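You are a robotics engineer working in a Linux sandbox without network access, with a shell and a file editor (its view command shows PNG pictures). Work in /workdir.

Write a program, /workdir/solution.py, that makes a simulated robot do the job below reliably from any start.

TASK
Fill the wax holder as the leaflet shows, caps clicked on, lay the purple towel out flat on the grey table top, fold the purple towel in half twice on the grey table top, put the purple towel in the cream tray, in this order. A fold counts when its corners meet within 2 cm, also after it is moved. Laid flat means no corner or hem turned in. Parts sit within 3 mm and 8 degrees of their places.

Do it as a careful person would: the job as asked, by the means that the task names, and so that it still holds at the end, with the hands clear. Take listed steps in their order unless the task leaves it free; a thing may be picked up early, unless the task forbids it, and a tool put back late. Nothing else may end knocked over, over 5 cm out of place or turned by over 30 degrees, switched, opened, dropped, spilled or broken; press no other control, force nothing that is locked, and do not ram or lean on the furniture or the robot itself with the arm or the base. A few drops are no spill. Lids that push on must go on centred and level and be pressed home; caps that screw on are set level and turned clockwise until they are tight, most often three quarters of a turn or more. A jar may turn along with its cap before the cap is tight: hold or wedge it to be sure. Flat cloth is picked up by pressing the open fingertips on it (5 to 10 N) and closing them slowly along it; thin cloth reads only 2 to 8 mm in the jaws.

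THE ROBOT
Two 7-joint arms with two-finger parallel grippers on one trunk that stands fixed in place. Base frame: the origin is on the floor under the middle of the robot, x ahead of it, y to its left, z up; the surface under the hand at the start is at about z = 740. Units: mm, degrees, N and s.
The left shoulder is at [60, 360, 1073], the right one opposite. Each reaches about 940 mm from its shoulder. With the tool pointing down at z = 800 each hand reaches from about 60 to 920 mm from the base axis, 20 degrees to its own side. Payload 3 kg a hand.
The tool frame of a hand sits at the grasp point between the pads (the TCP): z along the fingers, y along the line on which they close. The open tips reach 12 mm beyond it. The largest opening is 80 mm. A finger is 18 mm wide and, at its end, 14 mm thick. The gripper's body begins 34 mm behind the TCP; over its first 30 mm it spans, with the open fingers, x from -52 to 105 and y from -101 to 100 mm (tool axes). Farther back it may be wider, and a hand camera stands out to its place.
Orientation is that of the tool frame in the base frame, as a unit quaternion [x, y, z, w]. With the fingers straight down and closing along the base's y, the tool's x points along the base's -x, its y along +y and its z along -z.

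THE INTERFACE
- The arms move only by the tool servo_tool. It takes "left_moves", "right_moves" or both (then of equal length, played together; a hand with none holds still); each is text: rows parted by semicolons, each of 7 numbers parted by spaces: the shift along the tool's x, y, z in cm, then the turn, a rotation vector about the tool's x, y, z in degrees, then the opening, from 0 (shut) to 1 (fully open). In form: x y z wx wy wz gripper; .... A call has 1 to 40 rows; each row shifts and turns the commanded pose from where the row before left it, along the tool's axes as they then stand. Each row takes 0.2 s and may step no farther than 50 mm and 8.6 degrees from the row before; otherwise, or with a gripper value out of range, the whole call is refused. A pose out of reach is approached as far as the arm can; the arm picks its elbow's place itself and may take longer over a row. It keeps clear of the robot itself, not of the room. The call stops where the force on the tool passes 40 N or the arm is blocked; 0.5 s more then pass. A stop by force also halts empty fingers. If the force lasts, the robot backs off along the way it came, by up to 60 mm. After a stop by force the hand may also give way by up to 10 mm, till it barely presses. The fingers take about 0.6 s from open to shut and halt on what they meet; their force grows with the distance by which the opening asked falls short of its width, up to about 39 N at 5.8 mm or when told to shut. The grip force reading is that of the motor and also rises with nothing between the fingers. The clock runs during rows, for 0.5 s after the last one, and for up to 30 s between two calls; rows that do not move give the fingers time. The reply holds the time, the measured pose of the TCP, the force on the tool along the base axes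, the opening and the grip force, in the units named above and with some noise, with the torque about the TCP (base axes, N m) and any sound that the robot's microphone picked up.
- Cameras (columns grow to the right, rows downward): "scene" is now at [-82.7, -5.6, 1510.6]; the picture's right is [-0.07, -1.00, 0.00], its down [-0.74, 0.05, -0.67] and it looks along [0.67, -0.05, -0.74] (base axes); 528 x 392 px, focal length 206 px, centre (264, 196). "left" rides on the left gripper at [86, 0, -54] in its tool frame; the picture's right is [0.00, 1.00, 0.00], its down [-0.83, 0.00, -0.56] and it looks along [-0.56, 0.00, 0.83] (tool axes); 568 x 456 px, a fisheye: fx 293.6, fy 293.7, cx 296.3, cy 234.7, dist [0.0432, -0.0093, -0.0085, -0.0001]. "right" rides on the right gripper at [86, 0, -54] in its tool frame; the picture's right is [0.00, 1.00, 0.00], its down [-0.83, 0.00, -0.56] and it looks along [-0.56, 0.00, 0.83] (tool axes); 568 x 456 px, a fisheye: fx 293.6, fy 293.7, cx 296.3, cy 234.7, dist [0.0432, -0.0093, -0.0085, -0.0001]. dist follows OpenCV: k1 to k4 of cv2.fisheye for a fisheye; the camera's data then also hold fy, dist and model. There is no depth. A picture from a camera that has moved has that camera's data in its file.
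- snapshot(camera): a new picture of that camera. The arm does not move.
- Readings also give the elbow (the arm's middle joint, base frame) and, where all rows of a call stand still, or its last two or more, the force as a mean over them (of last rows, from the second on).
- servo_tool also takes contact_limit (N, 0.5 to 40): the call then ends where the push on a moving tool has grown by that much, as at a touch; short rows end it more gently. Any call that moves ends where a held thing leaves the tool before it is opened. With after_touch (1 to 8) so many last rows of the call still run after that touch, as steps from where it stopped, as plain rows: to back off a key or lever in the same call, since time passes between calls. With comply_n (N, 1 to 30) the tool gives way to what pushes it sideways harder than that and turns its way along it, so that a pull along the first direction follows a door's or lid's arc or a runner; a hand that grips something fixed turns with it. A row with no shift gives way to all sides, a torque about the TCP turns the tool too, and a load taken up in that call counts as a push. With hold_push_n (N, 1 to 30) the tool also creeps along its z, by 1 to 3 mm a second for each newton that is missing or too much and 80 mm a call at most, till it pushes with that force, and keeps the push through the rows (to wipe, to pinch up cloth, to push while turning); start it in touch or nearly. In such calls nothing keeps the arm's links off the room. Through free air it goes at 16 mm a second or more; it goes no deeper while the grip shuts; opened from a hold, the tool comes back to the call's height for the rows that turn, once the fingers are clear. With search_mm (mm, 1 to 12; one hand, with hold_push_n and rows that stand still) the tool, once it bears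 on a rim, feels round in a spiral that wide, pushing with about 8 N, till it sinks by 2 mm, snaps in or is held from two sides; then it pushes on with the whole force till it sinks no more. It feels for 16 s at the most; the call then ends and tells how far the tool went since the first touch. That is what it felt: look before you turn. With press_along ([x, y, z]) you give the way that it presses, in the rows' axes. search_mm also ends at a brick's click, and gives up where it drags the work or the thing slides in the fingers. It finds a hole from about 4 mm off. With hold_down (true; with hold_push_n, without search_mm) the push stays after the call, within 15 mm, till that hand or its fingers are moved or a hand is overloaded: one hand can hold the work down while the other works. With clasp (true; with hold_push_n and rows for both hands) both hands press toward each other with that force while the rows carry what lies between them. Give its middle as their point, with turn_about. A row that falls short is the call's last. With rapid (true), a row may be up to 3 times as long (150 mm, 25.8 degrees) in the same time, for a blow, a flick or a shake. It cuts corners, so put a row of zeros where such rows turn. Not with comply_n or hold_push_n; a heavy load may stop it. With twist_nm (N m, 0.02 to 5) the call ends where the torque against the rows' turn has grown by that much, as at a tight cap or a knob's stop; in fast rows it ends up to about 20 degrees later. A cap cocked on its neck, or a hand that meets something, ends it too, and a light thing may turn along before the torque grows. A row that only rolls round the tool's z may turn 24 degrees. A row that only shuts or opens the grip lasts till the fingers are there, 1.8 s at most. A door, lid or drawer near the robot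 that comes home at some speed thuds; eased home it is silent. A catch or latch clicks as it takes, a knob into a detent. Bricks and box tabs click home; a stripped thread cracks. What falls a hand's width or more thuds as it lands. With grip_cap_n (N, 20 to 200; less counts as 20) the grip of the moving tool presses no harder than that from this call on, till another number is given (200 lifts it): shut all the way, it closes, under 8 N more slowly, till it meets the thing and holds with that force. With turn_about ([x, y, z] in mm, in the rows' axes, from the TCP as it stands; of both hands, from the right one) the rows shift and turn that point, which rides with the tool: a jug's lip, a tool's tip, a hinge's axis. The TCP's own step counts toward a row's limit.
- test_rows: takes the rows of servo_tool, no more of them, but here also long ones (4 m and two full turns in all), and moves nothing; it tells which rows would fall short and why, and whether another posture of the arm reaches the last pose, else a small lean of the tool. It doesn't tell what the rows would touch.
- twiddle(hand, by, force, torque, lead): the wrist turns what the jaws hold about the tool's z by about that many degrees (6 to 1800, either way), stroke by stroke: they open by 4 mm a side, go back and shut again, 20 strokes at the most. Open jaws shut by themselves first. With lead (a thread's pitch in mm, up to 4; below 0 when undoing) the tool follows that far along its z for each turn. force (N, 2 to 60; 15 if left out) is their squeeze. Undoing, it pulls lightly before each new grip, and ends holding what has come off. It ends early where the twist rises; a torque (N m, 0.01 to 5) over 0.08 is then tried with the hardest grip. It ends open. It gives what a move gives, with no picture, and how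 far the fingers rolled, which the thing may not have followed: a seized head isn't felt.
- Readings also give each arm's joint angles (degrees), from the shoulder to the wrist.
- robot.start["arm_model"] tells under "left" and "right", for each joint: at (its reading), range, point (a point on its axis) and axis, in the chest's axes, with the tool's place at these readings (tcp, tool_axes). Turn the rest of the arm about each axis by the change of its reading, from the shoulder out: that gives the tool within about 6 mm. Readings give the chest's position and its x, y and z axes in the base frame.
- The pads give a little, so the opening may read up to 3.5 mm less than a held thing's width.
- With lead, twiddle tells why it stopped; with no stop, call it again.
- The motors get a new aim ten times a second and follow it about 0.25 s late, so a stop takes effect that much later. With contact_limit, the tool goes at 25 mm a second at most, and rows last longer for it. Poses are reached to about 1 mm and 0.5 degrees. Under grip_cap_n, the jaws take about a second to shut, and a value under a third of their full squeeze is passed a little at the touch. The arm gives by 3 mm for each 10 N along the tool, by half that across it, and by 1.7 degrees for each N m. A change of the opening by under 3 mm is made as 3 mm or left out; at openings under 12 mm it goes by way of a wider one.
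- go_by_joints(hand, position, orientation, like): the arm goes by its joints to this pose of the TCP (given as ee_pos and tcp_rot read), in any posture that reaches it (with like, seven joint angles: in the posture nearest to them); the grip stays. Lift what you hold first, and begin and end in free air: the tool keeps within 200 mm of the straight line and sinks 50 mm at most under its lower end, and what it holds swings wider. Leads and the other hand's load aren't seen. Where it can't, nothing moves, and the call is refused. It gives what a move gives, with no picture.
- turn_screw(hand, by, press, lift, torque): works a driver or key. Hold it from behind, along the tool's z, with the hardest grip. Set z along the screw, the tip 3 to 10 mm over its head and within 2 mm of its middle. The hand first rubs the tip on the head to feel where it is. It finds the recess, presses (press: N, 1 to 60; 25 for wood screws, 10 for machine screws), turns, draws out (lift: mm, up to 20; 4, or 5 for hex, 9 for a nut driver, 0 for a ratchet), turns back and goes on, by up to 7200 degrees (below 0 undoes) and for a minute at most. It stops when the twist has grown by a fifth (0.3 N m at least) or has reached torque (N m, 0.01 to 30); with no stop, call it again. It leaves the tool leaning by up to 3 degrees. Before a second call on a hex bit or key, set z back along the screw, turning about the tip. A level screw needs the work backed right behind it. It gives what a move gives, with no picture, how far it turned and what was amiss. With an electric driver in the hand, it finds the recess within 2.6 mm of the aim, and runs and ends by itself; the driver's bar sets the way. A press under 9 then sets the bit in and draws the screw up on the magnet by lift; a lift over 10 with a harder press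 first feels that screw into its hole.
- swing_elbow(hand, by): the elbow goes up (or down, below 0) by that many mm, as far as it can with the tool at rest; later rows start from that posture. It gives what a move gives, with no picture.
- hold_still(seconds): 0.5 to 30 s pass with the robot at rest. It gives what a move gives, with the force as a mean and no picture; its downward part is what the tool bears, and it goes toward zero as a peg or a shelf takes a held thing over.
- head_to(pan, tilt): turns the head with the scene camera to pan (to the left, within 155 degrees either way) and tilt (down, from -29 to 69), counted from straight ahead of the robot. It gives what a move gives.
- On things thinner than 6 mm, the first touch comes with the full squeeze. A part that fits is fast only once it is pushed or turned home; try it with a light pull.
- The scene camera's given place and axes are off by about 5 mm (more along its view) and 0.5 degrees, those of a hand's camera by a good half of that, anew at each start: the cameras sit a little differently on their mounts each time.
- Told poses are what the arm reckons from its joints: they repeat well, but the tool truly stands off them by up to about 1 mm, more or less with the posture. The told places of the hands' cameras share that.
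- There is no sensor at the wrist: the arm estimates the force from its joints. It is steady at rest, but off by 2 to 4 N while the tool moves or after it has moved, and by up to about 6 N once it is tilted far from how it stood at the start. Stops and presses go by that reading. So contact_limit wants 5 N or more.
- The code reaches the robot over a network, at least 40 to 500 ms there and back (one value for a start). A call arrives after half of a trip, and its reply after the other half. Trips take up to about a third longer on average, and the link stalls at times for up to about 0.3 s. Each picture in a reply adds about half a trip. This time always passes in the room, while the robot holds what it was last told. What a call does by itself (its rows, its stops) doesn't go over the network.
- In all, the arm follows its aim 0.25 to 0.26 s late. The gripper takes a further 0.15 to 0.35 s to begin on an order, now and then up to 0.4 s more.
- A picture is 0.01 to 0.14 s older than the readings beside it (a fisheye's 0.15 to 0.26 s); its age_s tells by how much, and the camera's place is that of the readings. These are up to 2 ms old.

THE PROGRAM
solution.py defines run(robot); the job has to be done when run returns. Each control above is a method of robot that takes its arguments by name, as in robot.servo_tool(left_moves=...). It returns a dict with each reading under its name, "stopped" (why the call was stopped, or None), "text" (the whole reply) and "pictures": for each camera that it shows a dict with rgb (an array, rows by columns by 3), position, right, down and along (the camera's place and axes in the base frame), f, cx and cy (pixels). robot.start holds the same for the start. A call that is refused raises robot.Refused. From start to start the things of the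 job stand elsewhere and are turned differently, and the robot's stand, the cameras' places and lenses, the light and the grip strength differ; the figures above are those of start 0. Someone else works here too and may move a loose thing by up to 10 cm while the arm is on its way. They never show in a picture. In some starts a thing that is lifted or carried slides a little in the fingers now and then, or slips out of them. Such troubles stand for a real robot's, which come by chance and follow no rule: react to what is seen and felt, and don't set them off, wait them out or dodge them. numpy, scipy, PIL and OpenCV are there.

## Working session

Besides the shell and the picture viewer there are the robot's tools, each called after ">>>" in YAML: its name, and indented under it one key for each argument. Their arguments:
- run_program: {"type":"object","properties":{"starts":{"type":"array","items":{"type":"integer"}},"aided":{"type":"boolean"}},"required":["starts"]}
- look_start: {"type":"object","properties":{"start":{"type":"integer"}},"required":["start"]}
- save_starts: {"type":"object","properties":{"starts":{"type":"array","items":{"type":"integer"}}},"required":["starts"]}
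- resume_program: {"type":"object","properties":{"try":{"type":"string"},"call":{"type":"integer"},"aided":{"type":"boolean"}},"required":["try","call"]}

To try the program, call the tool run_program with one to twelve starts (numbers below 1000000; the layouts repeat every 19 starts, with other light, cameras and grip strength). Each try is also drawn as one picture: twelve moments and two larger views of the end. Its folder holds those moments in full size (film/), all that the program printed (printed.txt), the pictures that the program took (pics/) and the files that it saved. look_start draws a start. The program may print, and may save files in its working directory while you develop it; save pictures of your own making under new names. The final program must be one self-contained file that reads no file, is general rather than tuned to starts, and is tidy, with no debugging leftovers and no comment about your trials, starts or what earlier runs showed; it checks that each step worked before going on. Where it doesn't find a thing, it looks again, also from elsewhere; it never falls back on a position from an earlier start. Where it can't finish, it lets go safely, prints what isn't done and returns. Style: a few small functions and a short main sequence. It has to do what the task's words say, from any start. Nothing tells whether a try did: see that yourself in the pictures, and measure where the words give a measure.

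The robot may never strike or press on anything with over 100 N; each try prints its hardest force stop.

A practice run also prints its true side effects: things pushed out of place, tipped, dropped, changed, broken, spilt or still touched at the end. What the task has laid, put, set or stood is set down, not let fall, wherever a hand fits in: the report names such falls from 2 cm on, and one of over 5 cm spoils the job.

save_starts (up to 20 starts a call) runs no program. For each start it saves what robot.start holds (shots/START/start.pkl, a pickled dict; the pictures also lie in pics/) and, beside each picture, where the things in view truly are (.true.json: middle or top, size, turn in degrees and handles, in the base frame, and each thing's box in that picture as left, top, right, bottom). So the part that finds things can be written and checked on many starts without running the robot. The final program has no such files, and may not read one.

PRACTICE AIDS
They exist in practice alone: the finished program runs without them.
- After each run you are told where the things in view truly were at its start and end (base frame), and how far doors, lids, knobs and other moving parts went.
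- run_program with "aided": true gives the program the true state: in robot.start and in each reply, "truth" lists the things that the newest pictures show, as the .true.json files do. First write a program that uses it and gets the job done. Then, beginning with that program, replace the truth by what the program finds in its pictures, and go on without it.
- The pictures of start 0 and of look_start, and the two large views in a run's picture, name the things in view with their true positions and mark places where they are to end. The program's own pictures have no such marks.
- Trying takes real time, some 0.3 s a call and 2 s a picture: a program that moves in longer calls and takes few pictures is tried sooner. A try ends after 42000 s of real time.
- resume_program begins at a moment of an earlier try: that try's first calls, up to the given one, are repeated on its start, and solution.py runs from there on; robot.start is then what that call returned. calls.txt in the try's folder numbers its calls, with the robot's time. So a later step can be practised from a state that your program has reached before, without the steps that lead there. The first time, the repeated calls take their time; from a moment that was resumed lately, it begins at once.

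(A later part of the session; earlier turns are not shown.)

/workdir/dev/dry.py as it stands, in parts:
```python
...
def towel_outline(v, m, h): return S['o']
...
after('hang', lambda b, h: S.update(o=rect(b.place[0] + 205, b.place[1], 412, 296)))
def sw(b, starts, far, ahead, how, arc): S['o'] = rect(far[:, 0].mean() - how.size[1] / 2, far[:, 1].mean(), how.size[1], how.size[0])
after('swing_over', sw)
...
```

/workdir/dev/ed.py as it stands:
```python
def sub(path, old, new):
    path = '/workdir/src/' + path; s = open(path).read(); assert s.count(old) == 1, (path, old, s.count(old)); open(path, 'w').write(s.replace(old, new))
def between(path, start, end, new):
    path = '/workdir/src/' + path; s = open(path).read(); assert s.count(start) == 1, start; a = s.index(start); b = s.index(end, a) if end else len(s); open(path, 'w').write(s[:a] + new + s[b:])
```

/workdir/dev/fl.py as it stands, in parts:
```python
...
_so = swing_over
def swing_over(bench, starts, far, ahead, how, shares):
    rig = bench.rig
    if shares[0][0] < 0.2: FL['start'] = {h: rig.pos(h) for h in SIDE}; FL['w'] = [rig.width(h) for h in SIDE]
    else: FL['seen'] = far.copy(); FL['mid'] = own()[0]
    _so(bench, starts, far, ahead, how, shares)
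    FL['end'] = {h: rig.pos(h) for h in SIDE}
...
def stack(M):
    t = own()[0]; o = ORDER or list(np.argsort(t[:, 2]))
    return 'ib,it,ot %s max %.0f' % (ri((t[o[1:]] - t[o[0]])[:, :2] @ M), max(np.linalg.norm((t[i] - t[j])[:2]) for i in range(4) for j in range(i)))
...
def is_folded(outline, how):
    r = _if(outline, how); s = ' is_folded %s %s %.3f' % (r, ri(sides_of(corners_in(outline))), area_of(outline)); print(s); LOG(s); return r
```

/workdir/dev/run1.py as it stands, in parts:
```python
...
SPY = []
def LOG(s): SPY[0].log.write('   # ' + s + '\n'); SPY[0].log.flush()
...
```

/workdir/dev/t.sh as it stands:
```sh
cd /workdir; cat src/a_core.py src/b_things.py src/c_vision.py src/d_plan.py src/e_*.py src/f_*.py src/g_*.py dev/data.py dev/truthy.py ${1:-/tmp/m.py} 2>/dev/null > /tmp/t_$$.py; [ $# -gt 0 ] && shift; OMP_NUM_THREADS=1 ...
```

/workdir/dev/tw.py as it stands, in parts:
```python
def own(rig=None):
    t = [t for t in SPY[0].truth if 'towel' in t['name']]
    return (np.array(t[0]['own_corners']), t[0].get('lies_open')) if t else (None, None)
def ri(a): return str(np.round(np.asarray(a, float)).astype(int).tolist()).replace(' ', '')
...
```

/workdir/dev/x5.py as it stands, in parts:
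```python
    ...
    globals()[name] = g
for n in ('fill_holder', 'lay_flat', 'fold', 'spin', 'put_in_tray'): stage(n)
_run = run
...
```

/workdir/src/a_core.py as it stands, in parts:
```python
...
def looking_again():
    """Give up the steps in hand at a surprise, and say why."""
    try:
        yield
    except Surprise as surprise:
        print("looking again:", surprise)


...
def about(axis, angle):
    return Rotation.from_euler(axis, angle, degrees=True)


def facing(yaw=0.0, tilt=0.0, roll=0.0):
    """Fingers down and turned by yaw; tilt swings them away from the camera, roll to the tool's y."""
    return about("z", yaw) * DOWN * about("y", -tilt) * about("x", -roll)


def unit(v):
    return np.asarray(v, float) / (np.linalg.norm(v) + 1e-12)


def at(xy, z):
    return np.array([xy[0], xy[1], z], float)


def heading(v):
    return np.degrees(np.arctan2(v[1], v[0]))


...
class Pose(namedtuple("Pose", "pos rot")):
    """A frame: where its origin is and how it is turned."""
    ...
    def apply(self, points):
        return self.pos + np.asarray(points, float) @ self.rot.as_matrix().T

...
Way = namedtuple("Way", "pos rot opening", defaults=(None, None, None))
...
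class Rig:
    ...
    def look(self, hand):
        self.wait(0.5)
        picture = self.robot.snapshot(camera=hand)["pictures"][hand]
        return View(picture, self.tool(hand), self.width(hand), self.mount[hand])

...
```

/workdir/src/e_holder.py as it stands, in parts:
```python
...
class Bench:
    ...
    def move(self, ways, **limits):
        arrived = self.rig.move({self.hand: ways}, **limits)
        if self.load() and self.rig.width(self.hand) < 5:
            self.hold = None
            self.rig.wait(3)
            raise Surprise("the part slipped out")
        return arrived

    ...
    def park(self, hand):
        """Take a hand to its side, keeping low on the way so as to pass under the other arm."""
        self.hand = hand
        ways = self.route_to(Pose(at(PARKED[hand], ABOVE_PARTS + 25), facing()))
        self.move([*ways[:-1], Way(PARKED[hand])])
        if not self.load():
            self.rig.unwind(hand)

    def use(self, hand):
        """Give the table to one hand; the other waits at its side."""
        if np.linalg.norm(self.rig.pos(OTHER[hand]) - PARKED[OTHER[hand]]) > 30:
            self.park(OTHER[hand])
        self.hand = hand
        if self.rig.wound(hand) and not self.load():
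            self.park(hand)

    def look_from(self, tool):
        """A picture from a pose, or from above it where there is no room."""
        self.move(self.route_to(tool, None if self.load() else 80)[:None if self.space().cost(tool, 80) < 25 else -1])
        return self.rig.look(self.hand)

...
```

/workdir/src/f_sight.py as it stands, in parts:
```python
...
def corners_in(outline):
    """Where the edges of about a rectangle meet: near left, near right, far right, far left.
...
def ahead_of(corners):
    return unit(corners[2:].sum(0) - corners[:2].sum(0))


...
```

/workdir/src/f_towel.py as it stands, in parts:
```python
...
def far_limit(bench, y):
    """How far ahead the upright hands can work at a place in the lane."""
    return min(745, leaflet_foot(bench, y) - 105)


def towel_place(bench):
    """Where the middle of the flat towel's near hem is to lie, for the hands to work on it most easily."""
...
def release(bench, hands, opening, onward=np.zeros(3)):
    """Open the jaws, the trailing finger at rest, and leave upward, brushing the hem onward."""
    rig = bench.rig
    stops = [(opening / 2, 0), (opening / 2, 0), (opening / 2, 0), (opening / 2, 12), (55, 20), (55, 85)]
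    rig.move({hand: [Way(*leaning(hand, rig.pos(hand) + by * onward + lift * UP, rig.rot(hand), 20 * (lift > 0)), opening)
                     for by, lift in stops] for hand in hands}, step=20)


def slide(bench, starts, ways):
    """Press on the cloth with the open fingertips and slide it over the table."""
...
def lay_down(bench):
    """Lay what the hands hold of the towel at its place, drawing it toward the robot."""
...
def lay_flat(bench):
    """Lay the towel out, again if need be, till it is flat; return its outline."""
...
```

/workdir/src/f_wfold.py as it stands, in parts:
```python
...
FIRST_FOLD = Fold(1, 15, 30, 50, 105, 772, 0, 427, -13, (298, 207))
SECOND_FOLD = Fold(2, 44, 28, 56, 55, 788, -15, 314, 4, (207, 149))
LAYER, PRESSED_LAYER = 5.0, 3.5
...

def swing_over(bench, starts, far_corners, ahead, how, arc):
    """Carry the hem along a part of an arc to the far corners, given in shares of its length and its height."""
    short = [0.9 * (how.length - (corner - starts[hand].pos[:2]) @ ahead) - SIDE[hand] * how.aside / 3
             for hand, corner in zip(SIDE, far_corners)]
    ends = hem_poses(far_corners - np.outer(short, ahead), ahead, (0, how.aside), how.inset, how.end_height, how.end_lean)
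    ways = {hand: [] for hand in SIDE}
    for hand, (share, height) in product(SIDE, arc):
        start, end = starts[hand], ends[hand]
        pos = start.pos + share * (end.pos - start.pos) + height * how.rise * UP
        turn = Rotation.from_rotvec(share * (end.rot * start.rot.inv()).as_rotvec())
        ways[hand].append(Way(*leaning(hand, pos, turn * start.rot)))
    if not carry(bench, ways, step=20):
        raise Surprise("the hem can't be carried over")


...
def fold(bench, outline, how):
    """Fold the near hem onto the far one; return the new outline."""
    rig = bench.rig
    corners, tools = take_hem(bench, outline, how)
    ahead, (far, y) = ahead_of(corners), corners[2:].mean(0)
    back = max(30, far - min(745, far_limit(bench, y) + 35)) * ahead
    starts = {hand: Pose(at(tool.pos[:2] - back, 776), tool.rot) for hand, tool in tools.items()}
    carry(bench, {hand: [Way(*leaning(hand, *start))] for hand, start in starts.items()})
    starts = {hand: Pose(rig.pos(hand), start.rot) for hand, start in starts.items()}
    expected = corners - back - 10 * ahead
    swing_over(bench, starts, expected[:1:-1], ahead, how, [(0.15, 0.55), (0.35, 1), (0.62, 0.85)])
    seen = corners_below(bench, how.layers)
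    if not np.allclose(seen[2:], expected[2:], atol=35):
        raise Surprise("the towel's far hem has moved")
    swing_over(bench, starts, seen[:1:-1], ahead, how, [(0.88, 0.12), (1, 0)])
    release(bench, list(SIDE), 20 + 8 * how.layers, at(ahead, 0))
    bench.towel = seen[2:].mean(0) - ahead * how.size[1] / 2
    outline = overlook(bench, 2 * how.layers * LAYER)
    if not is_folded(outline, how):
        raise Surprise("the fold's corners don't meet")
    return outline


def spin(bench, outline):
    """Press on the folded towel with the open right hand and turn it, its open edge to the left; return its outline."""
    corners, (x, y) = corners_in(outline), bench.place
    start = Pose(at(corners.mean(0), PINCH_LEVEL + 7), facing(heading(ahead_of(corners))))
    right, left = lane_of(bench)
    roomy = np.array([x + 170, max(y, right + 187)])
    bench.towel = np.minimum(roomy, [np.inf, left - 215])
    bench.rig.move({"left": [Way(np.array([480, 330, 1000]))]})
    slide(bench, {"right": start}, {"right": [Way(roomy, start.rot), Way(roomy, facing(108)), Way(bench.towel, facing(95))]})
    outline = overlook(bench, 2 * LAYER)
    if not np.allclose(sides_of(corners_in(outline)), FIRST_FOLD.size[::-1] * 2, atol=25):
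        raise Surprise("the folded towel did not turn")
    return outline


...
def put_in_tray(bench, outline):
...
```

```bash
cd /workdir && PYTHONPATH=dev python3 - <<'E'
from ed import *
sub('f_wfold.py', '788, -15, 314, 4,', '788, -15, 319, 2,')
sub('f_wfold.py', '''def swing_over(bench, starts, far_corners, ahead, how, arc):
    """Carry the hem along a part of an arc to the far corners, given in shares of its length and its height."""
''', '''def swing_over(bench, starts, far_corners, how, arc):
    """Carry the hem along a part of an arc to the far corners, given in shares of its length and its height."""
    ahead = unit(far_corners[0] - far_corners[1])[::-1] * [1, -1]
''')
sub('f_wfold.py', 'expected[:1:-1], ahead, how', 'expected[:1:-1], how')
sub('f_wfold.py', 'seen[:1:-1], ahead, how', 'seen[:1:-1], how')
sub('f_wfold.py', 'corners - back - 10 * ahead', 'corners - back')
sub('f_wfold.py', '20 + 8 * how.layers', '8 + 20 * how.layers')
sub('f_towel.py', '''    stops = [(opening / 2, 0), (opening / 2, 0), (opening / 2, 0), (opening / 2, 12), (55, 20), (55, 85)]
''', '''    stops = np.add([(0, 0), (0, 0), (0, 0), (0, 12), (40, 20), (40, 85)], [opening / 2, 0])
''')
sub('f_wfold.py', '''    bench.towel = np.minimum(roomy, [np.inf, left - 215])
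    bench.rig.move({"left": [Way(np.array([480, 330, 1000]))]})
    slide(bench, {"right": start}, {"right": [Way(roomy, start.rot), Way(roomy, facing(108)), Way(bench.towel, facing(95))]})
''', '''    bench.towel = np.array([max(roomy[0], min(590, far_limit(bench, y) - 135)), min(roomy[1], left - 215)])
    bench.use("right")
    slide(bench, {"right": start}, {"right": [Way(roomy, start.rot), Way(roomy, facing(108)), Way(bench.towel, facing(95))]})
    bench.park("right")
''')
E
sed -i 's/def swing_over(bench, starts, far, ahead, how, shares)/def swing_over(bench, starts, far, how, shares)/; s/_so(bench, starts, far, ahead, how, shares)/_so(bench, starts, far, how, shares)/' dev/fl.py
sed -i 's/def sw(b, starts, far, ahead, how, arc)/def sw(b, starts, far, how, arc)/' dev/dry.py
cat > dev/cyc.py <<'E'

def corner_pics(bench, hand, outline, tag):
    t = own()[0]
    if t is None: return
    c = corners_in(outline); i = np.linalg.norm(c - t[:, :2].mean(0), axis=1).argmin()
    out = heading(unit(c[i] - c[i - 1]) + unit(c[i] - c[i - 3])); bench.use(hand); ks = []
    for turn in (-40, 0, 40):
        bench.look_from(Pose(at(c[i], 850) + about('z', out + turn).apply([45, 0, 0]), facing(out + turn + 180))); ks.append(SPY[0].k)
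    LOG('CPIC %s %s %s %.1f' % (tag, ri(ks), ri(c[i]), out))
_pc = press_corner
def press_corner(bench, outline):
    _pc(bench, outline); corner_pics(bench, 'left', outline, 'table')
    if own()[0] is not None:
        a = ahead_of(corners_in(outline)); s = 'PRESSED ' + stack(np.array([a, [-a[1], a[0]]]).T); print(s); LOG(s)
def put_towel_away(bench):
    bench.towel = bench.cloth[:, :2].mean(0)
    bench.cloth = bench.cloth[:0]
    bench.place = towel_place(bench)
    for _ in range(CYCLES):
        with looking_again():
            outline = fold(bench, lay_flat(bench), FIRST_FOLD)
            outline = fold(bench, spin(bench, outline), SECOND_FOLD)
            put_in_tray(bench, outline)
            corner_pics(bench, 'right', towel_outline([bench.rig.look('right')], bench.towel, 20), 'tray')
        lay_down(bench)
CYCLES = 3
E
sed -i "s/for n in ('fill_holder', 'lay_flat', 'fold', 'spin', 'put_in_tray'): stage(n)/for n in ('fill_holder', 'lay_flat', 'spin'): stage(n)/" dev/x5.py
sed -i "s/area_of(outline)); print(s); LOG(s); return r/area_of(outline)); r or print(s); LOG(s); return r/" dev/fl.py; echo >> dev/fl.py
sh dev/t.sh dev/dry.py; sh dev/b.sh dev/tw.py dev/fl.py dev/cyc.py dev/x5.py
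```

```text
dry ok 91
dry ok 91
```

>>> run_program:
  starts: [249,253,257,258]
  aided: true

```text
start 249: the program ran to its end; ended at 253 s after 128 calls; force stops 0; side effects: none; picture: runs/083_start249/film.png
truly, at the start (base frame, mm): wooden holder middle [316.0, 311.0, 757.0], turned -102.0 degrees; yellow wax cartridge middle [580.0, 12.0, 800.0], turned -19.0 degrees; pink wax cartridge middle [520.0, 346.0, 800.0], turned 45.0 degrees; green oil bottle middle [302.0, 458.0, 788.0], turned 22.0 degrees; blue talc shaker middle [502.0, 137.0, 780.0], turned 127.0 degrees; cartridge cap middle [447.0, 420.0, 753.0], turned -33.0 degrees; cartridge cap middle [296.0, 116.0, 753.0], turned -75.0 degrees; talc cap middle [617.0, 130.0, 748.0], turned -87.0 degrees; purple towel middle [391.0, -99.0, 769.0], its own corners [[330.0, -164.0, 743.0], [423.0, -90.0, 743.0], [477.0, 33.0, 752.0], [260.0, -73.0, 750.0]], 26% lying open; grey table top top [560.0, -50.0, 740.0], turned -90.0 degrees; cream tray inside top [365.0, -385.0, 744.0], turned -90.0 degrees; waxing leaflet middle [789.0, 75.0, 873.0], turned -94.0 degrees; cream tray middle [365.0, -385.0, 754.0], turned -90.0 degrees
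truly, at the end (base frame, mm): wooden holder middle [316.0, 311.0, 757.0], turned -102.0 degrees; yellow wax cartridge middle [355.0, 341.0, 806.0], turned -102.0 degrees; pink wax cartridge middle [340.0, 269.0, 806.0], turned -102.0 degrees; green oil bottle middle [302.0, 458.0, 788.0], turned 22.0 degrees; blue talc shaker middle [502.0, 137.0, 780.0], turned 127.0 degrees; cartridge cap middle [447.0, 420.0, 753.0], turned -33.0 degrees; cartridge cap middle [296.0, 116.0, 753.0], turned -75.0 degrees; talc cap middle [617.0, 130.0, 748.0], turned -87.0 degrees; purple towel middle [391.0, -99.0, 769.0], its own corners [[330.0, -164.0, 743.0], [423.0, -90.0, 743.0], [477.0, 33.0, 752.0], [260.0, -73.0, 750.0]], 26% lying open; grey table top top [560.0, -50.0, 740.0], turned -90.0 degrees; cream tray inside top [365.0, -385.0, 744.0], turned -90.0 degrees; cream tray middle [365.0, -385.0, 754.0], turned -90.0 degrees
looking again: the pink cartridge does not sit right
the holder can't be found; not done: fill the wax holder; lay out and fold the towel and put it in the tray
END own [[330,-164,743],[423,-90,743],[477,33,752],[260,-73,750]] gaps [119,246,134,115,164,242]

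start 253: the program ran to its end; ended at 3164 s after 1702 calls; force stops 3, the hardest at 50 N; side effects: wx tray was pushed out of place; picture: runs/083_start253/film.png
truly, at the start (base frame, mm): wooden holder middle [366.0, 387.0, 757.0], turned -90.0 degrees; yellow wax cartridge middle [550.0, 378.0, 800.0], turned 96.0 degrees; pink wax cartridge middle [376.0, 239.0, 800.0], turned 179.0 degrees; green oil bottle middle [644.0, 166.0, 788.0], turned 165.0 degrees; blue talc shaker middle [367.0, 534.0, 780.0], turned 45.0 degrees; cartridge cap middle [543.0, 235.0, 753.0], turned -35.0 degrees; cartridge cap middle [698.0, 281.0, 753.0], turned 116.0 degrees; talc cap middle [543.0, 552.0, 748.0], turned 67.0 degrees; purple towel middle [467.0, 20.0, 770.0], its own corners [[388.0, -28.0, 743.0], [499.0, 10.0, 744.0], [585.0, 123.0, 756.0], [338.0, 65.0, 746.0]], 26% lying open; grey table top top [660.0, 50.0, 740.0], turned -90.0 degrees; cream tray inside top [465.0, -285.0, 744.0], turned -90.0 degrees; waxing leaflet middle [859.0, 170.0, 873.0], turned -88.0 degrees
truly, at the end (base frame, mm): wooden holder middle [366.0, 388.0, 757.0], turned -90.0 degrees; yellow wax cartridge middle [399.0, 425.0, 806.0], turned 90.0 degrees; pink wax cartridge middle [399.0, 353.0, 806.0], turned 90.0 degrees; green oil bottle middle [340.0, 424.0, 794.0], turned -126.0 degrees; blue talc shaker middle [340.0, 351.0, 786.0], turned -116.0 degrees; cartridge cap middle [399.0, 425.0, 859.0], turned -90.0 degrees; cartridge cap middle [399.0, 353.0, 859.0], turned 90.0 degrees; talc cap middle [340.0, 351.0, 825.0], turned -85.0 degrees; purple towel middle [567.0, 20.0, 748.0], its own corners [[649.0, -141.0, 746.0], [671.0, 153.0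, 749.0], [677.0, 165.0, 744.0], [653.0, -131.0, 743.0]], 50% lying open; grey table top top [660.0, 50.0, 740.0], turned -90.0 degrees; cream tray inside top [445.0, -241.0, 744.0], turned -153.0 degrees; cream tray middle [445.0, -241.0, 754.0], turned -153.0 degrees
== fill_holder ok call 381 t704
== lay_flat ok call 556 t1028
F1 w[4.5, 4.5] | l L379 seen[7,0] end[-35,-42] moved[0,0] err[10,-15] | r L378 seen[4,-2] end[-31,16] moved[10,1] err[5,-14]
== spin ok call 594 t1095
F2 w[4.8, 6.4] pre far[12,6] near[16,8] | L249 seen[12,6] mid[12,5] end[-39,-20] moved[0,0] | ib,it,ot [[13,6],[4,10],[-11,1]] max 24
PRESSED ib,it,ot [[13,4],[4,10],[-7,1]] max 20
SCOOP True w 15.1 z 762.6 ib,it,ot [[9,12],[-1,17],[-2,2]] max 17
TRAY ib,it,ot [[15,4],[8,1],[-10,-1]] max 25
looking again: the towel's corner can't be taken
== lay_flat ok call 1118 t2098
F1 w[4.5, 4.5] | l L379 seen[5,-1] end[-41,-44] moved[0,1] err[8,-21] | r L381 seen[1,1] end[-35,20] moved[4,1] err[0,-10]
== spin ok call 1156 t2170
F2 w[6.7, 7.3] pre far[10,-2] near[19,4] | L259 seen[5,5] mid[3,-2] end[-44,-24] moved[0,0] | ib,it,ot [[3,3],[0,10],[-19,6]] max 22
PRESSED ib,it,ot [[3,2],[0,10],[-16,10]] max 21
SCOOP True w 16.2 z 762.7 ib,it,ot [[2,5],[-2,9],[-19,5]] max 20
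TRAY ib,it,ot [[-1,7],[1,17],[-21,25]] max 33
looking again: the towel's corner can't be taken
looking again: the towel's corner can't be taken
== lay_flat ok call 1674 t3120
 is_folded False [291,191,302,206] 0.492
F1 w[2.8, 3.1] | l L393 seen[3,2] end[-29,-42] moved[0,0] err[-5,-12] | r L372 seen[1,1] end[-42,18] moved[0,0] err[-3,-10]
looking again: the fold's corners don't meet
done
END own [[649,-141,746],[671,153,749],[677,165,744],[653,-131,743]] gaps [295,307,13,11,285,297]

start 257: the program ran to its end; ended at 2642 s after 1417 calls; force stops 1, the hardest at 40 N; side effects: none; picture: runs/083_start257/film.png
truly, at the start (base frame, mm): wooden holder middle [466.0, 228.0, 757.0], turned -91.0 degrees; yellow wax cartridge middle [664.0, 169.0, 800.0], turned 115.0 degrees; pink wax cartridge middle [787.0, -27.0, 800.0], turned 60.0 degrees; green oil bottle middle [708.0, 306.0, 788.0], turned 12.0 degrees; blue talc shaker middle [788.0, 180.0, 780.0], turned 107.0 degrees; cartridge cap middle [775.0, 341.0, 753.0], turned 7.0 degrees; cartridge cap middle [634.0, 371.0, 753.0], turned -155.0 degrees; talc cap middle [796.0, 106.0, 748.0], turned 49.0 degrees; purple towel middle [630.0, -112.0, 767.0], its own corners [[560.0, -167.0, 743.0], [664.0, -111.0, 743.0], [730.0, 3.0, 754.0], [501.0, -79.0, 743.0]], 25% lying open; grey table top top [760.0, -100.0, 740.0], turned -90.0 degrees; cream tray inside top [565.0, -435.0, 744.0], turned -90.0 degrees; cream tray middle [565.0, -435.0, 754.0], turned -90.0 degrees
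truly, at the end (base frame, mm): wooden holder middle [466.0, 228.0, 757.0], turned -91.0 degrees; yellow wax cartridge middle [499.0, 263.0, 806.0], turned 89.0 degrees; pink wax cartridge middle [499.0, 191.0, 806.0], turned 89.0 degrees; green oil bottle middle [441.0, 265.0, 794.0], turned 63.0 degrees; blue talc shaker middle [441.0, 191.0, 786.0], turned 134.0 degrees; cartridge cap middle [499.0, 263.0, 859.0], turned -90.0 degrees; cartridge cap middle [499.0, 191.0, 859.0], turned -91.0 degrees; talc cap middle [441.0, 191.0, 825.0], turned 81.0 degrees; purple towel middle [577.0, -428.0, 756.0], its own corners [[473.0, -375.0, 761.0], [485.0, -357.0, 747.0], [482.0, -359.0, 752.0], [486.0, -356.0, 759.0]], 27% lying open; grey table top top [760.0, -100.0, 740.0], turned -90.0 degrees; cream tray inside top [564.0, -434.0, 744.0], turned -90.0 degrees; cream tray middle [564.0, -434.0, 754.0], turned -90.0 degrees
looking again: the part slipped out
looking again: the yellow cartridge had to be moved
looking again: the hand did not arrive
looking again: the part slipped out
looking again: the pink cartridge had to be moved
looking again: the part slipped out
== fill_holder ok call 399 t728
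== lay_flat ok call 482 t876
F1 w[4.0, 4.8] | l L380 seen[0,1] end[-47,-42] moved[0,0] err[-2,-15] | r L379 seen[0,-1] end[-38,16] moved[1,0] err[-3,-12]
== spin ok call 520 t942
F2 w[6.5, 11.5] pre far[11,-4] near[15,-1] | L267 seen[8,7] mid[11,-4] end[-32,-21] moved[0,0] | ib,it,ot [[11,0],[2,-5],[-13,-5]] max 25
PRESSED ib,it,ot [[10,-1],[1,-6],[-10,-2]] max 20
SCOOP True w 16.2 z 761.0 ib,it,ot [[2,16],[-3,11],[-11,13]] max 17
TRAY ib,it,ot [[13,-7],[5,-11],[-6,2]] max 21
== lay_flat ok call 846 t1546
F1 w[3.4, 2.9] | l L396 seen[1,1] end[-32,-42] moved[0,0] err[0,-15] | r L396 seen[0,-1] end[-23,17] moved[1,1] err[-6,-13]
== spin ok call 884 t1613
F2 w[5.0, 14.7] pre far[13,-7] near[15,-1] | L263 seen[10,5] mid[12,-7] end[-30,-21] moved[0,0] | ib,it,ot [[12,-7],[18,1],[3,3]] max 18
PRESSED ib,it,ot [[13,-7],[19,0],[5,3]] max 19
SCOOP True w 14.9 z 764.0 ib,it,ot [[8,10],[14,10],[7,18]] max 19
TRAY ib,it,ot [[5,0],[12,3],[-4,16]] max 21
== lay_flat ok call 1282 t2400
F1 w[3.6, 2.9] | l L392 seen[-1,-1] end[-37,-45] moved[10,-4] err[-15,-14] | r L392 seen[3,-2] end[-22,15] moved[5,-2] err[4,-12]
== spin ok call 1320 t2466
F2 w[7.1, 7.6] pre far[11,4] near[15,-15] | L253 seen[6,4] mid[6,1] end[-49,-23] moved[0,0] | ib,it,ot [[6,1],[8,-14],[-12,0]] max 24
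PRESSED ib,it,ot [[6,2],[8,-12],[-12,1]] max 24
SCOOP True w 15.1 z 760.7 ib,it,ot [[2,8],[12,3],[-6,4]] max 18
TRAY ib,it,ot [[-2,3],[1,-1],[-18,12]] max 23
done
END own [[473,-375,761],[485,-357,747],[482,-359,752],[486,-356,759]] gaps [22,18,4,23,1,5]

start 258: the program ran to its end; ended at 1238 s after 600 calls; force stops 0; side effects: none; picture: runs/083_start258/film.png
truly, at the start (base frame, mm): wooden holder middle [577.0, 380.0, 757.0], turned 74.0 degrees; yellow wax cartridge middle [858.0, 294.0, 800.0], turned -14.0 degrees; pink wax cartridge middle [631.0, 234.0, 800.0], turned 77.0 degrees; green oil bottle middle [624.0, 553.0, 788.0], turned 77.0 degrees; blue talc shaker middle [530.0, 542.0, 780.0], turned -76.0 degrees; cartridge cap middle [865.0, 204.0, 753.0], turned 161.0 degrees; cartridge cap middle [693.0, 381.0, 753.0], turned 106.0 degrees; talc cap middle [780.0, 394.0, 748.0], turned -166.0 degrees; purple towel middle [600.0, 13.0, 767.0], its own corners [[545.0, -63.0, 743.0], [637.0, 16.0, 742.0], [686.0, 141.0, 756.0], [466.0, 31.0, 745.0]], 27% lying open; grey table top top [810.0, 50.0, 740.0], turned -90.0 degrees; cream tray inside top [615.0, -285.0, 744.0], turned -90.0 degrees
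truly, at the end (base frame, mm): wooden holder middle [577.0, 380.0, 757.0], turned 74.0 degrees; yellow wax cartridge middle [537.0, 355.0, 806.0], turned -106.0 degrees; pink wax cartridge middle [557.0, 424.0, 806.0], turned 74.0 degrees; green oil bottle middle [592.0, 337.0, 794.0], turned 26.0 degrees; blue talc shaker middle [614.0, 407.0, 786.0], turned 153.0 degrees; cartridge cap middle [537.0, 355.0, 859.0], turned -106.0 degrees; cartridge cap middle [647.0, 560.0, 751.0], turned -85.0 degrees; talc cap middle [614.0, 407.0, 825.0], turned 163.0 degrees; purple towel middle [600.0, 13.0, 767.0], its own corners [[545.0, -63.0, 743.0], [637.0, 16.0, 742.0], [686.0, 141.0, 756.0], [466.0, 31.0, 745.0]], 27% lying open; grey table top top [810.0, 50.0, 740.0], turned -90.0 degrees; cream tray inside top [615.0, -285.0, 744.0], turned -90.0 degrees; cream tray middle [615.0, -285.0, 754.0], turned -90.0 degrees
looking again: the part slipped out
looking again: the cartridge cap had to be moved
looking again: the hand did not arrive
looking again: the hand did not arrive
looking again: the hand did not arrive
looking again: the hand did not arrive
looking again: the hand did not arrive
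looking again: the hand did not arrive
looking again: the hand did not arrive
looking again: the hand did not arrive
looking again: the hand did not arrive
the cartridge cap is not in its place; not done: fill the wax holder; lay out and fold the towel and put it in the tray
END own [[545,-63,743],[637,16,742],[686,141,756],[466,31,745]] gaps [121,248,134,123,172,246]
```

```bash
cd /workdir; grep -v "hold_still\|snapshot" runs/083_start249/log.txt | grep -B22 -A60 "does not sit right" | grep -v "# look" | sed 's/the force on the tool changed.*//' | cut -c1-200 | head -50; echo; grep -v "hold_still\|snapshot" runs/083_start258/log.txt | grep -B7 "did not arrive" | head -24 | cut -c1-420
```

```text
69 servo_tool {} | l n1 [520.0,346.7,833.3] F[-0.3,1.9,0.6] w23.1/23.9 j[10,18,-12,134,24,46,24] t140.7 []
   # fit pink cartridge -> [520.1,347.1,740.0] y45 t0 d[-0.1,0.4,-0.0] sc 0.72 n122
   # pick_up 10.9s 
   # best_hand 0.0s (np.float64(43.70468106376854), 'left')
72 test_rows {} tNone ['every row is in reach']
73 servo_tool {} | l n35 [341.5,268.9,1015.6] F[-1.2,-0.5,-2.4] w23.1/24.1 j[31,-40,-2,164,-23,64,-62] t150.2 []
   # slide_of 0.2s [-0.0,0.0,-0.2]
   # fit holder -> [316.8,311.4,740.0] y-102 t0 d[0.0,0.5,0.0] sc 0.96 n246
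76 servo_tool {} | l n10 [340.6,269.4,872.8] F[-1.2,-0.1,-1.3] w23.1/24.5 j[24,-16,-1,170,-36,35,-47] t154.6 []
   # fit holder -> [316.8,310.7,740.0] y-102 t0 d[0.0,-0.7,0.0] sc 0.95 n221
79 servo_tool {} | l n1 [340.8,269.3,872.0] F[-2.0,-1.0,-0.8] w23.1/24.0 j[24,-15,-1,170,-36,35,-47] t157.0 []
80 servo_tool {'contact_limit': 9} | l n12 [340.7,268.5,839.3] F[-1.5,0.3,1.1] w23.1/23.9 j[21,-7,0,169,-44,28,-40] t160.3 ["stopped in row 12 (left hand): 
   # lower_in 9.2s 
81 servo_tool {} | l n1 [340.7,268.5,839.3] F[-1.1,0.3,1.0] w30.9/0.0 j[21,-7,0,169,-44,28,-40] t161.6 []
82 servo_tool {} | l n4 [340.0,268.6,869.7] F[-0.6,-1.7,-1.1] w30.9/0.1 j[24,-15,-1,170,-37,34,-47] t163.1 []
83 servo_tool {} | l n2 [339.7,268.1,909.0] F[0.5,-4.1,-3.3] w30.9/0.1 j[26,-24,-2,170,-30,42,-53] t164.2 []
   # fit pink cartridge -> [340.7,269.0,745.9] y-102 t0 d[-0.1,0.1,-0.1] sc 0.28 n112
   # on_its_seat 0.1s False
   # put_down RAISED Surprise('the pink cartridge does not sit right')
86 servo_tool {} | l n28 [540.4,330.4,1059.7] F[-1.4,-0.7,-1.9] w80.1/0.0 j[13,-2,-10,120,0,77,3] t172.0 []
89 servo_tool {} | l n10 [720.2,379.8,1059.9] F[-2.6,0.6,-2.1] w80.1/0.0 j[7,28,-11,80,5,82,-4] t176.2 []
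92 servo_tool {} | l n19 [679.9,199.8,1060.1] F[0.0,1.3,-1.0] w80.1/0.0 j[16,20,3,93,-16,73,-66] t182.2 []
95 servo_tool {} | l n17 [699.4,300.0,1060.3] F[-0.5,-0.6,-1.6] w80.1/0.1 j[2,8,4,116,-10,37,-157] t187.7 []
98 servo_tool {} | l n17 [559.8,520.2,1059.7] F[-0.2,-0.9,-0.1] w80.1/0.1 j[-9,-5,-5,127,-18,55,-93] t193.4 []
101 servo_tool {} | l n16 [500.2,119.3,1060.7] F[-1.1,0.8,1.3] w80.1/0.0 j[10,2,19,116,-1,78,-1] t198.8 []
104 servo_tool {} | l n10 [639.7,-20.2,1060.0] F[-0.9,-0.3,-0.5] w80.1/0.1 j[22,36,17,67,-9,88,8] t202.9 []
107 servo_tool {} | l n15 [800.8,149.3,1061.5] F[0.9,1.7,-1.5] w80.1/0.1 j[12,49,9,46,-7,85,-2] t208.1 []
   # search 0.5s leaflet [789.6,75.6,740.0] y-4 t0 sc 0.68
   # search 2.6s holder [306.8,324.5,740.0] y168 t0 sc 0.32
110 servo_tool {} | l n30 [701.0,300.2,1060.2] F[-0.7,-2.4,-2.9] w80.1/0.2 j[-8,9,15,115,-12,38,-156] t219.9 []
113 servo_tool {} | l n17 [559.7,519.6,1060.5] F[-2.6,-0.8,-1.3] w80.1/0.1 j[-19,-5,5,127,-18,55,-94] t225.4 []
116 servo_tool {} | l n16 [499.0,120.4,1059.6] F[-2.6,-0.2,-1.4] w80.1/0.1 j[0,2,28,116,-1,77,-1] t230.8 []
119 servo_tool {} | l n10 [640.2,-20.0,1059.6] F[-3.1,-0.8,-1.8] w80.1/0.1 j[13,39,31,67,-17,89,12] t235.0 []
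122 servo_tool {} | l n15 [799.9,150.7,1060.8] F[-0.4,0.9,0.0] w80.1/0.0 j[6,50,21,46,-16,86,1] t240.2 []
   # search 0.4s leaflet [789.5,75.6,740.0] y-4 t0 sc 0.72
   # search 1.9s holder [306.5,324.5,740.0] y168 t0 sc 0.31
125 servo_tool {} | l n19 [479.4,519.7,1059.9] F[-1.5,0.8,-1.3] w80.1/0.1 j[-28,-16,6,138,2,58,-22] t248.8 []
126 go_by_joints {'hand': 'left', 'position': [479.4, 519.7, 1059.9], 'like': [0, 0, 0, 130, 0, 55, 0], 'orientation': [-0.001999992000048, 0.999996000024, 0.0, 0.001999992000048]} t250.3 []
127 servo_tool {} | r n5 [480.2,-519.7,1060.0] F[-0.4,-0.1,1.5] w80.1/0.0 j[-9,-16,-11,138,-4,58,-18] t252.0 []
128 go_by_joints {'hand': 'right', 'position': [480.2, -519.7, 1060.0], 'like': [0, 0, 0, 130, 0, 55, 0], 'orientation': [0.0009999970000135001, 0.9999970000135001, -0.0009999970000135001, -0.00199999

   # best_hand 0.0s (np.float64(7.190261652886621), 'left')
288 test_rows {} tNone ['every row is in reach']
   # choose_grip 2.5s cartridge cap c110 [643.9,559.7,757.3] y5 t135 side 1
289 servo_tool {} | l n22 [644.2,560.6,793.0] F[-0.3,0.0,-1.9] w58.0/0.0 j[-50,47,28,129,-3,-33,-208] t542.9 []
   # look d072
   # fit cartridge cap -> [660.1,560.8,751.5] y95 t90 d[0.3,-0.2,0.0] sc 0.54 n36
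292 servo_tool {'contact_limit': 8} | l n3 [645.1,560.3,784.7] F[-1.7,0.1,-1.0] w58.0/0.0 j[-49,49,28,128,-4,-33,-208] t545.5 ['left hand out of reach, approached as far as the arm can: row 2 (row 2: joint 6, 7 at its end (1 is at the shoulder); short by 10.0 mm and 1.0 degrees)']
   # pick_up RAISED Surprise('the hand did not arrive')
--
   # best_hand 0.0s (np.float64(7.191014072012451), 'left')
326 test_rows {} tNone ['every row is in reach']
   # choose_grip 2.5s cartridge cap c110 [643.9,559.6,757.3] y5 t135 side 1
327 servo_tool {} | l n22 [644.9,559.2,793.0] F[0.5,-0.9,-1.0] w58.0/0.1 j[-49,48,28,129,-3,-33,-208] t624.9 []
   # look d083
   # fit cartridge cap -> [660.2,560.7,751.5] y95 t90 d[0.3,-0.3,0.0] sc 0.50 n36
330 servo_tool {'contact_limit': 8} | l n3 [644.5,561.6,784.7] F[-0.9,-2.2,-0.7] w58.0/0.1 j[-49,48,28,128,-4,-33,-209] t628.2 ['left hand out of reach, approached as far as the arm can: row 2 (row 2: joint 6, 7 at its end (1 is at the shoulder); short by 10.0 mm and 1.0 degrees)']
   # pick_up RAISED Surprise('the hand did not arrive')
--
   # best_hand 0.0s (np.float64(7.191000558659403), 'left')
364 test_rows {} tNone ['every row is in reach']
   # choose_grip 2.4s cartridge cap c109 [644.0,559.7,757.3] y5 t135 side 1
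365 servo_tool {} | l n22 [644.4,559.1,792.7] F[-0.8,-0.8,0.8] w58.0/0.0 j[-50,47,28,129,-3,-33,-209] t707.5 []
   # look d094
   # fit cartridge cap -> [660.3,560.9,751.5] y94 t90 d[0.3,-0.2,0.0] sc 0.48 n36
```

```bash
cd /workdir && cat src/c_vision.py
```

```text
# ---------------------------------------------------------------- seeing

# Middle of the hue, its tolerance and the least saturation.
HUES = {"yellow": (42, 13, 0.62), "wood": (30, 14, 0.33), "pink": (344, 20, 0.25),
        "green": (132, 35, 0.25), "blue": (210, 20, 0.25), "purple": (268, 26, 0.18)}
LIT_FROM_ABOVE = ("white", "dark")
CELL = 4.0
GRID = np.stack(np.meshgrid(np.arange(140, 1200, CELL), np.arange(-700, 800, CELL), indexing="ij"), -1)
LEVELS = (8, 22, 40, 62, 88)
ON_TABLE = np.array([30, 30, 0, 0, 0, 30])
MOUNT_SLACK = np.array([3, 3, 6, 0.3, 0.3, 0.3])


def sample(image, pixels):
    flat = pixels.reshape(-1, pixels.shape[-2], 2).astype(np.float32)
    values = cv2.remap(image, flat, None, cv2.INTER_LINEAR, borderMode=cv2.BORDER_REPLICATE)
    return values.reshape(pixels.shape[:-1] + image.shape[2:])


def light_of(rgb):
    """The colour cast of a picture and the brightness of what is grey in it."""
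    pixels, cast = rgb[::3, ::3][rgb[::3, ::3].max(2) > 45], 1
    hues = pixels / pixels.mean(1, keepdims=True)
    for tolerance in (0.24, 0.18, 0.14):
        spread = np.ptp(hues / cast, axis=1)
        grey = spread < max(tolerance, np.percentile(spread, 20))
        cast = np.median(hues[grey], axis=0)
    return cast, np.median(pixels[grey])


class View:
    """A picture from a hand's camera; mount is the correction of the camera's told place."""

    def __init__(self, picture, tool, opening, mount):
        self.lens, self.tool, self.mount, self.maps = picture, tool, mount, {}
        axes = np.array([picture["right"], picture["down"], picture["along"]], float)
        self.told = Pose(np.array(picture["position"], float), Rotation.from_matrix(axes.T))
        self.hand = [block(low - [1, 1, 0], high + 1) for low, high in [BODY[0], *fingers(opening + 2)]]
        rgb = picture["rgb"].astype(np.float32)
        soft = cv2.GaussianBlur(rgb, (0, 0), 0.9)
        cast, self.level = light_of(soft)
        self.rgb, self.soft = rgb / cast, soft / cast

    def camera(self, change=np.zeros(6)):
        return self.told * nudge(self.mount + change)

    def project(self, points, change=np.zeros(6)):
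        local = self.camera(change).inv().apply(points)
        radius = np.hypot(local[..., 0], local[..., 1]) + 1e-9
        angle = np.arctan2(radius, local[..., 2]).clip(max=1.3)
        scale = angle * np.polyval([*self.lens["dist"][::-1], 1], angle ** 2) / radius
        focal, centre = [self.lens["f"], self.lens["fy"]], [self.lens["cx"], self.lens["cy"]]
        return local[..., :2] * scale[..., None] * focal + centre

    def sees(self, points, things=()):
        """Whether each point is in the picture and hidden neither by the hand nor by the things."""
        pixels, eye = self.project(points), self.camera().pos
        seen = ((pixels > 5) & (pixels < np.array(self.rgb.shape[1::-1]) - 6)).all(1)
        seen &= np.linalg.norm(pixels - [self.lens["cx"], self.lens["cy"]], axis=1) < 1.03 * self.lens["f"]
        for solids, pose in [(self.hand, self.tool)] + [(kind.solids, pose) for kind, pose in things]:
            into = pose.inv()
            for solid in solids:
                seen[seen] = ~solid.blocks(into.apply(eye), into.apply(points[seen]))
        return seen

    def likeness(self, colour):
        """How much each pixel has of a colour: about 0 on the table and 1 on a thing of that colour."""
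        if colour not in self.maps:
            low, high = self.soft.min(2), self.soft.max(2)
            if colour in ("dark", "shaded"):
                value = -np.log(high + 8) / 0.45
            elif colour == "rim":
                value = cv2.morphologyEx(np.log(high + 8), cv2.MORPH_TOPHAT, np.ones((7, 7))) / 0.2 - 0.2
            elif colour == "grey":
                value = (high - low < 0.1 * high + 2) & (abs(np.log((high + 1) / self.level) + 0.1) < 0.5)
            elif colour == "white":
                around = cv2.medianBlur(high.clip(0, 255).astype(np.uint8), 131)
                value = (np.log((low + 8) / (np.minimum(around, self.level) + 8)) / 0.45).clip(0)
            else:
                middle, tolerance, least = HUES[colour]
                hue = cv2.cvtColor(self.soft, cv2.COLOR_RGB2HSV)[..., 0]
                value = (2.5 * (1 - abs(wrap(hue - middle)) / tolerance)).clip(0, 1)
                value *= (((high - low) / (high + 4) - least) / 0.2 + 0.5).clip(0, 1)
            self.maps[colour] = value.astype(np.float32)
        return self.maps[colour]

    def level_plane(self, grid, height):
        """Where a grid's points at a height above the table are in the picture, and which are seen."""
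        key = (*grid[0, 0], height)
        if key not in self.maps:
            points = np.dstack([grid, np.full(grid.shape[:2], TABLE + height)])
            seen = self.sees(points[1::3, 1::3].reshape(-1, 3)).reshape(points[1::3, 1::3].shape[:2])
            seen = cv2.resize(seen.astype(np.uint8), grid.shape[1::-1], interpolation=cv2.INTER_NEAREST)
            self.maps[key] = self.project(points), seen
        return self.maps[key]


def evidence(views, colour, height):
    """The mean likeness that the views give to the grid's points at a height."""
    total, count = 0, 0
    for view in views:
        pixels, seen = view.level_plane(GRID, height)
        total, count = total + seen * sample(view.likeness(colour), pixels).clip(max=1.4), count + seen
    return (total / np.maximum(count, 1.5)).astype(np.float32)


def outline_in(view, solid, pose, things):
    """The marks on a solid's outline that a view shows, and the outward direction at each in the picture."""
    eye = pose.inv().apply(view.camera().pos)
    shown = solid.normals @ eye > solid.offsets
    if solid.colour in LIT_FROM_ABOVE:
        shown &= pose.rot.apply(solid.normals)[:, 2] > 0.3
    if solid.colour == "rim":
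        shown &= solid.normals[:, 2] < -0.9
    first, second = shown[solid.faces].T
    chosen = np.flatnonzero(first != second)
    chosen = chosen[view.sees(pose.apply(solid.marks[chosen]), things)]
    marks, faces = solid.marks[chosen], solid.faces[chosen]
    one, other = solid.normals[faces[:, 0]], solid.normals[faces[:, 1]]
    run = np.cross(one, other) * np.where(first[chosen], 1, -1)[:, None]
    along = view.project(pose.apply(marks + run)) - view.project(pose.apply(marks))
    return marks, along[:, ::-1] * [-1, 1] / np.linalg.norm(along, axis=1)[:, None]


def find_edges(view, colour, pixels, outward, reach):
    """Look along the outward directions for where a colour ends: how far off, and how plainly."""
    steps = np.arange(-reach - 2.5, reach + 2.6, 0.5)
    line = pixels[:, None] + steps[:, None] * outward[:, None]
    likeness = sample(view.likeness(colour), line)
    drop = (likeness[:, 1:-9] - likeness[:, 9:-1] + likeness[:, 3:-7] - likeness[:, 7:-3]) / 1.7
    drop = abs(drop) if colour == "shaded" else likeness[:, 5:-5] / 2 if colour == "rim" else drop
    best = (drop * (1 - 0.4 * (steps[5:-5] / reach) ** 2)).argmax(1)
    index = np.arange(len(best))
    window = sample(view.rgb, line)[index[:, None], best[:, None] + np.arange(11)]
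    inside, outside = window[:, :2].mean(1, keepdims=True), window[:, -2:].mean(1, keepdims=True)
    share = ((window - outside) * (inside - outside)).sum(2) / (((inside - outside) ** 2).sum(2) + 1e-6)
    off = steps[best + 5] + (share.sum(1) / 2 - 2.75).clip(-2, 2) * (colour != "rim")
    return off, (drop[index, best] / 0.4 - 0.25).clip(0, 1)


def matches(views, kind, pose, things, reach):
    """For each view and solid: its marks, their outward directions, the edges found and their weights."""
    found = []
    for view, solid in product(views, [solid for solid in kind.solids if solid.colour]):
        marks, outward = outline_in(view, solid, pose, [(kind, pose), *things])
        if len(marks):
            pixels = view.project(pose.apply(marks))
            off, weight = find_edges(view, solid.colour, pixels, outward, reach)
            found.append((view, marks, outward, pixels + off[:, None] * outward, weight))
    return found


def misses(found, pose, change=np.zeros(6)):
    return np.concatenate([((view.project(pose.apply(marks), change) - edges) * outward).sum(1)
                           for view, marks, outward, edges, _ in found])


Fit = namedtuple("Fit", "pose score seen")


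def fit(views, kind, pose, things=(), slack=ON_TABLE, frame=None, reaches=(12, 8, 4, 2), calibrate=False):
    """Draw a thing's pose to the edges in the views, within the slack along and about a frame's axes.

    The score is the share of its visible outline that meets an edge; seen counts the marks on that outline.
    """
    frame = frame or Pose(pose.apply(kind.middle), about("z", 0))
    slack = np.r_[slack, MOUNT_SLACK * calibrate]
    free, state, local = np.flatnonzero(slack), np.zeros(12), frame.inv() * pose

    def moved(by):
        return frame * nudge(by[:6]) * local

    for reach in reaches:
        found = matches(views, kind, moved(state), things, reach)
        if not found:
            return Fit(pose, 0.0, 0)
        plain = np.concatenate([match[-1] for match in found])
        miss = misses(found, moved(state), state[6:])
        slopes = np.array([misses(found, moved(state + step), (state + step)[6:]) - miss
                           for step in 0.1 * np.eye(12)[free]]).T / 0.1
        step, firmness = np.zeros(len(free)), 1 / slack[free] ** 2
        for spread in reach * np.array([1, 0.5, 0.25, 0.25]):
            weight = plain / (1 + ((miss + slopes @ step) / spread) ** 2) / max(spread, 1.5) ** 2
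            step = -np.linalg.solve(slopes.T * weight @ slopes + np.diag(firmness),
                                    slopes.T * weight @ miss + firmness * state[free])
        state[free] += step
    if calibrate:
        views[0].mount += state[6:]
    return Fit(moved(state), np.mean(plain * np.exp(-((miss + slopes @ step) / 1.6) ** 2)), len(plain))


def largest_patch(mask, grid):
    """The outline of the largest patch in a mask, as points of the mask's grid."""
    opened = cv2.morphologyEx(mask.astype(np.uint8), cv2.MORPH_OPEN, np.ones((3, 3)))
    outlines = cv2.findContours(opened, cv2.RETR_EXTERNAL, cv2.CHAIN_APPROX_NONE)[0]
    cells = max(outlines, key=cv2.contourArea, default=np.zeros((1, 1, 2), int))[:, 0]
    return grid[cells[:, 1], cells[:, 0]]


def table_corner(views):
    """The x of the table's near edge and the y of its left edge."""
    def first_step(grey):
        steps = [grey[i:i + 20].mean() / 2 + grey[i:i + 4].mean() - grey[i - 4:i].mean() for i in range(4, 130)]
        return 4 + int(np.argmax(steps))

    grey = evidence(views, "grey", 0)
    row = first_step(grey[:, abs(GRID[0, :, 1] - 200) < 250].mean(1))
    return GRID[row, -1 - first_step(grey[row + 10:row + 80, ::-1].mean(0))] + [-CELL / 2, CELL / 2]


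def guesses(views, kind, rest, room, count):
    """The likeliest poses of a thing that rests in a given way, where there is room for it."""
    body = kind.solids[0]
    top = rest.apply(body.corners)[:, 2].max() - TABLE
    heights = [h for h in LEVELS if h < top]
    if body.colour in ("white", "rim"):
        heights = heights[-1:] if top < 50 else heights[:1]
    half = int(np.linalg.norm(rest.apply(kind.skin)[:, :2], axis=1).max() / CELL) + 4
    patch = np.stack(np.mgrid[-half:half + 1, -half:half + 1], -1) * CELL
    layers, upright = [evidence(views, body.colour, h) for h in heights], rest.tilt() < 1
    if not (upright or kind.hollow):  # its label may lie on top
        layers = [np.maximum(layer, 2 * evidence(views, "white", h).clip(max=1) - 1) for layer, h in zip(layers, heights)]
    yaws = np.arange(-90, 90, 4 if half > 25 else 15)
    if kind is LEAFLET or kind.round and upright:
        yaws = np.arange(-20, 21, 2) if kind is LEAFLET else [0]
    scores = np.zeros((len(yaws), *GRID.shape[:2]), np.float32)
    for (i, yaw), (height, layer) in product(enumerate(yaws), zip(heights, layers)):
        points = np.dstack([patch, np.full(patch.shape[:2], TABLE + height)])
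        shape = (body.depth((standing(0, 0, yaw, 0) * rest).inv().apply(points)) > 0).astype(np.uint8)
        inner, outer = shape - cv2.erode(shape, np.ones((7, 7))), cv2.dilate(shape, np.ones((7, 7))) - shape
        if kind is LEAFLET:
            inner[half:], outer[half:] = 0, 0
        if body.colour == "rim":
            inner = cv2.morphologyEx(shape, cv2.MORPH_GRADIENT, np.ones((3, 3)))
            outer += shape - inner
        scores[i] += cv2.filter2D(layer, -1, inner / inner.sum() - outer / outer.sum()) / len(heights)
    best = scores.max(0) * (room > 0.45 * np.ptp(rest.apply(body.corners)[:, :2], axis=0).min())
    peaks = np.argwhere((best == ndimage.maximum_filter(best, 9)) & (best > max(0.08, best.max() / 3)))
    turns = (0, 180) if body.colour == "wood" or not upright else (0,) if len(yaws) != 12 else (0, 30, -30, 90)
    for (i, j), turn in product(sorted(peaks, key=lambda peak: -best[tuple(peak)])[:count], turns):
        yield standing(*GRID[i, j], yaws[scores[:, i, j].argmax()] + turn, 0) * rest


def room_on_table(corner, things):
    """For each cell of the grid, how far it is from the table's edges and from the things."""
    area = (abs(GRID - corner - TABLE_SIZE * [0.5, -0.5]) < TABLE_SIZE / 2 + 10).all(2).astype(np.uint8)
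    for kind, pose in things:
        cells = (pose.apply(kind.skin)[:, 1::-1] - GRID[0, 0, ::-1]) / CELL
        cv2.fillConvexPoly(area, cv2.convexHull(np.round(cells).astype(np.int32)), 0)
    return ndimage.distance_transform_edt(area).astype(np.float32) * CELL


def room_at(room, points):
    return sample(room, (points[..., 1::-1] - GRID[0, 0, ::-1]) / CELL)


def search(views, kind, corner, things=(), count=3):
    """The best fit of a thing that lies anywhere on the table, clear of the other things."""
    room = room_on_table(corner, things)
    fits = [fit(views, kind, pose, things, reaches=(12, 8, 4))
            for rest in kind.rests for pose in guesses(views, kind, rest, room, count)]
    fits = [found for found in fits if found.seen >= 20 and room_at(room, found.pose.apply([kind.middle])) > 5]
    fits = sorted(fits, key=lambda found: -found.score)[:4]
    fits = [fit(views, kind, found.pose, things, reaches=(6, 3, 2)) for found in fits]
    return max(fits, key=lambda found: found.score, default=Fit(None, 0.0, 0))
```

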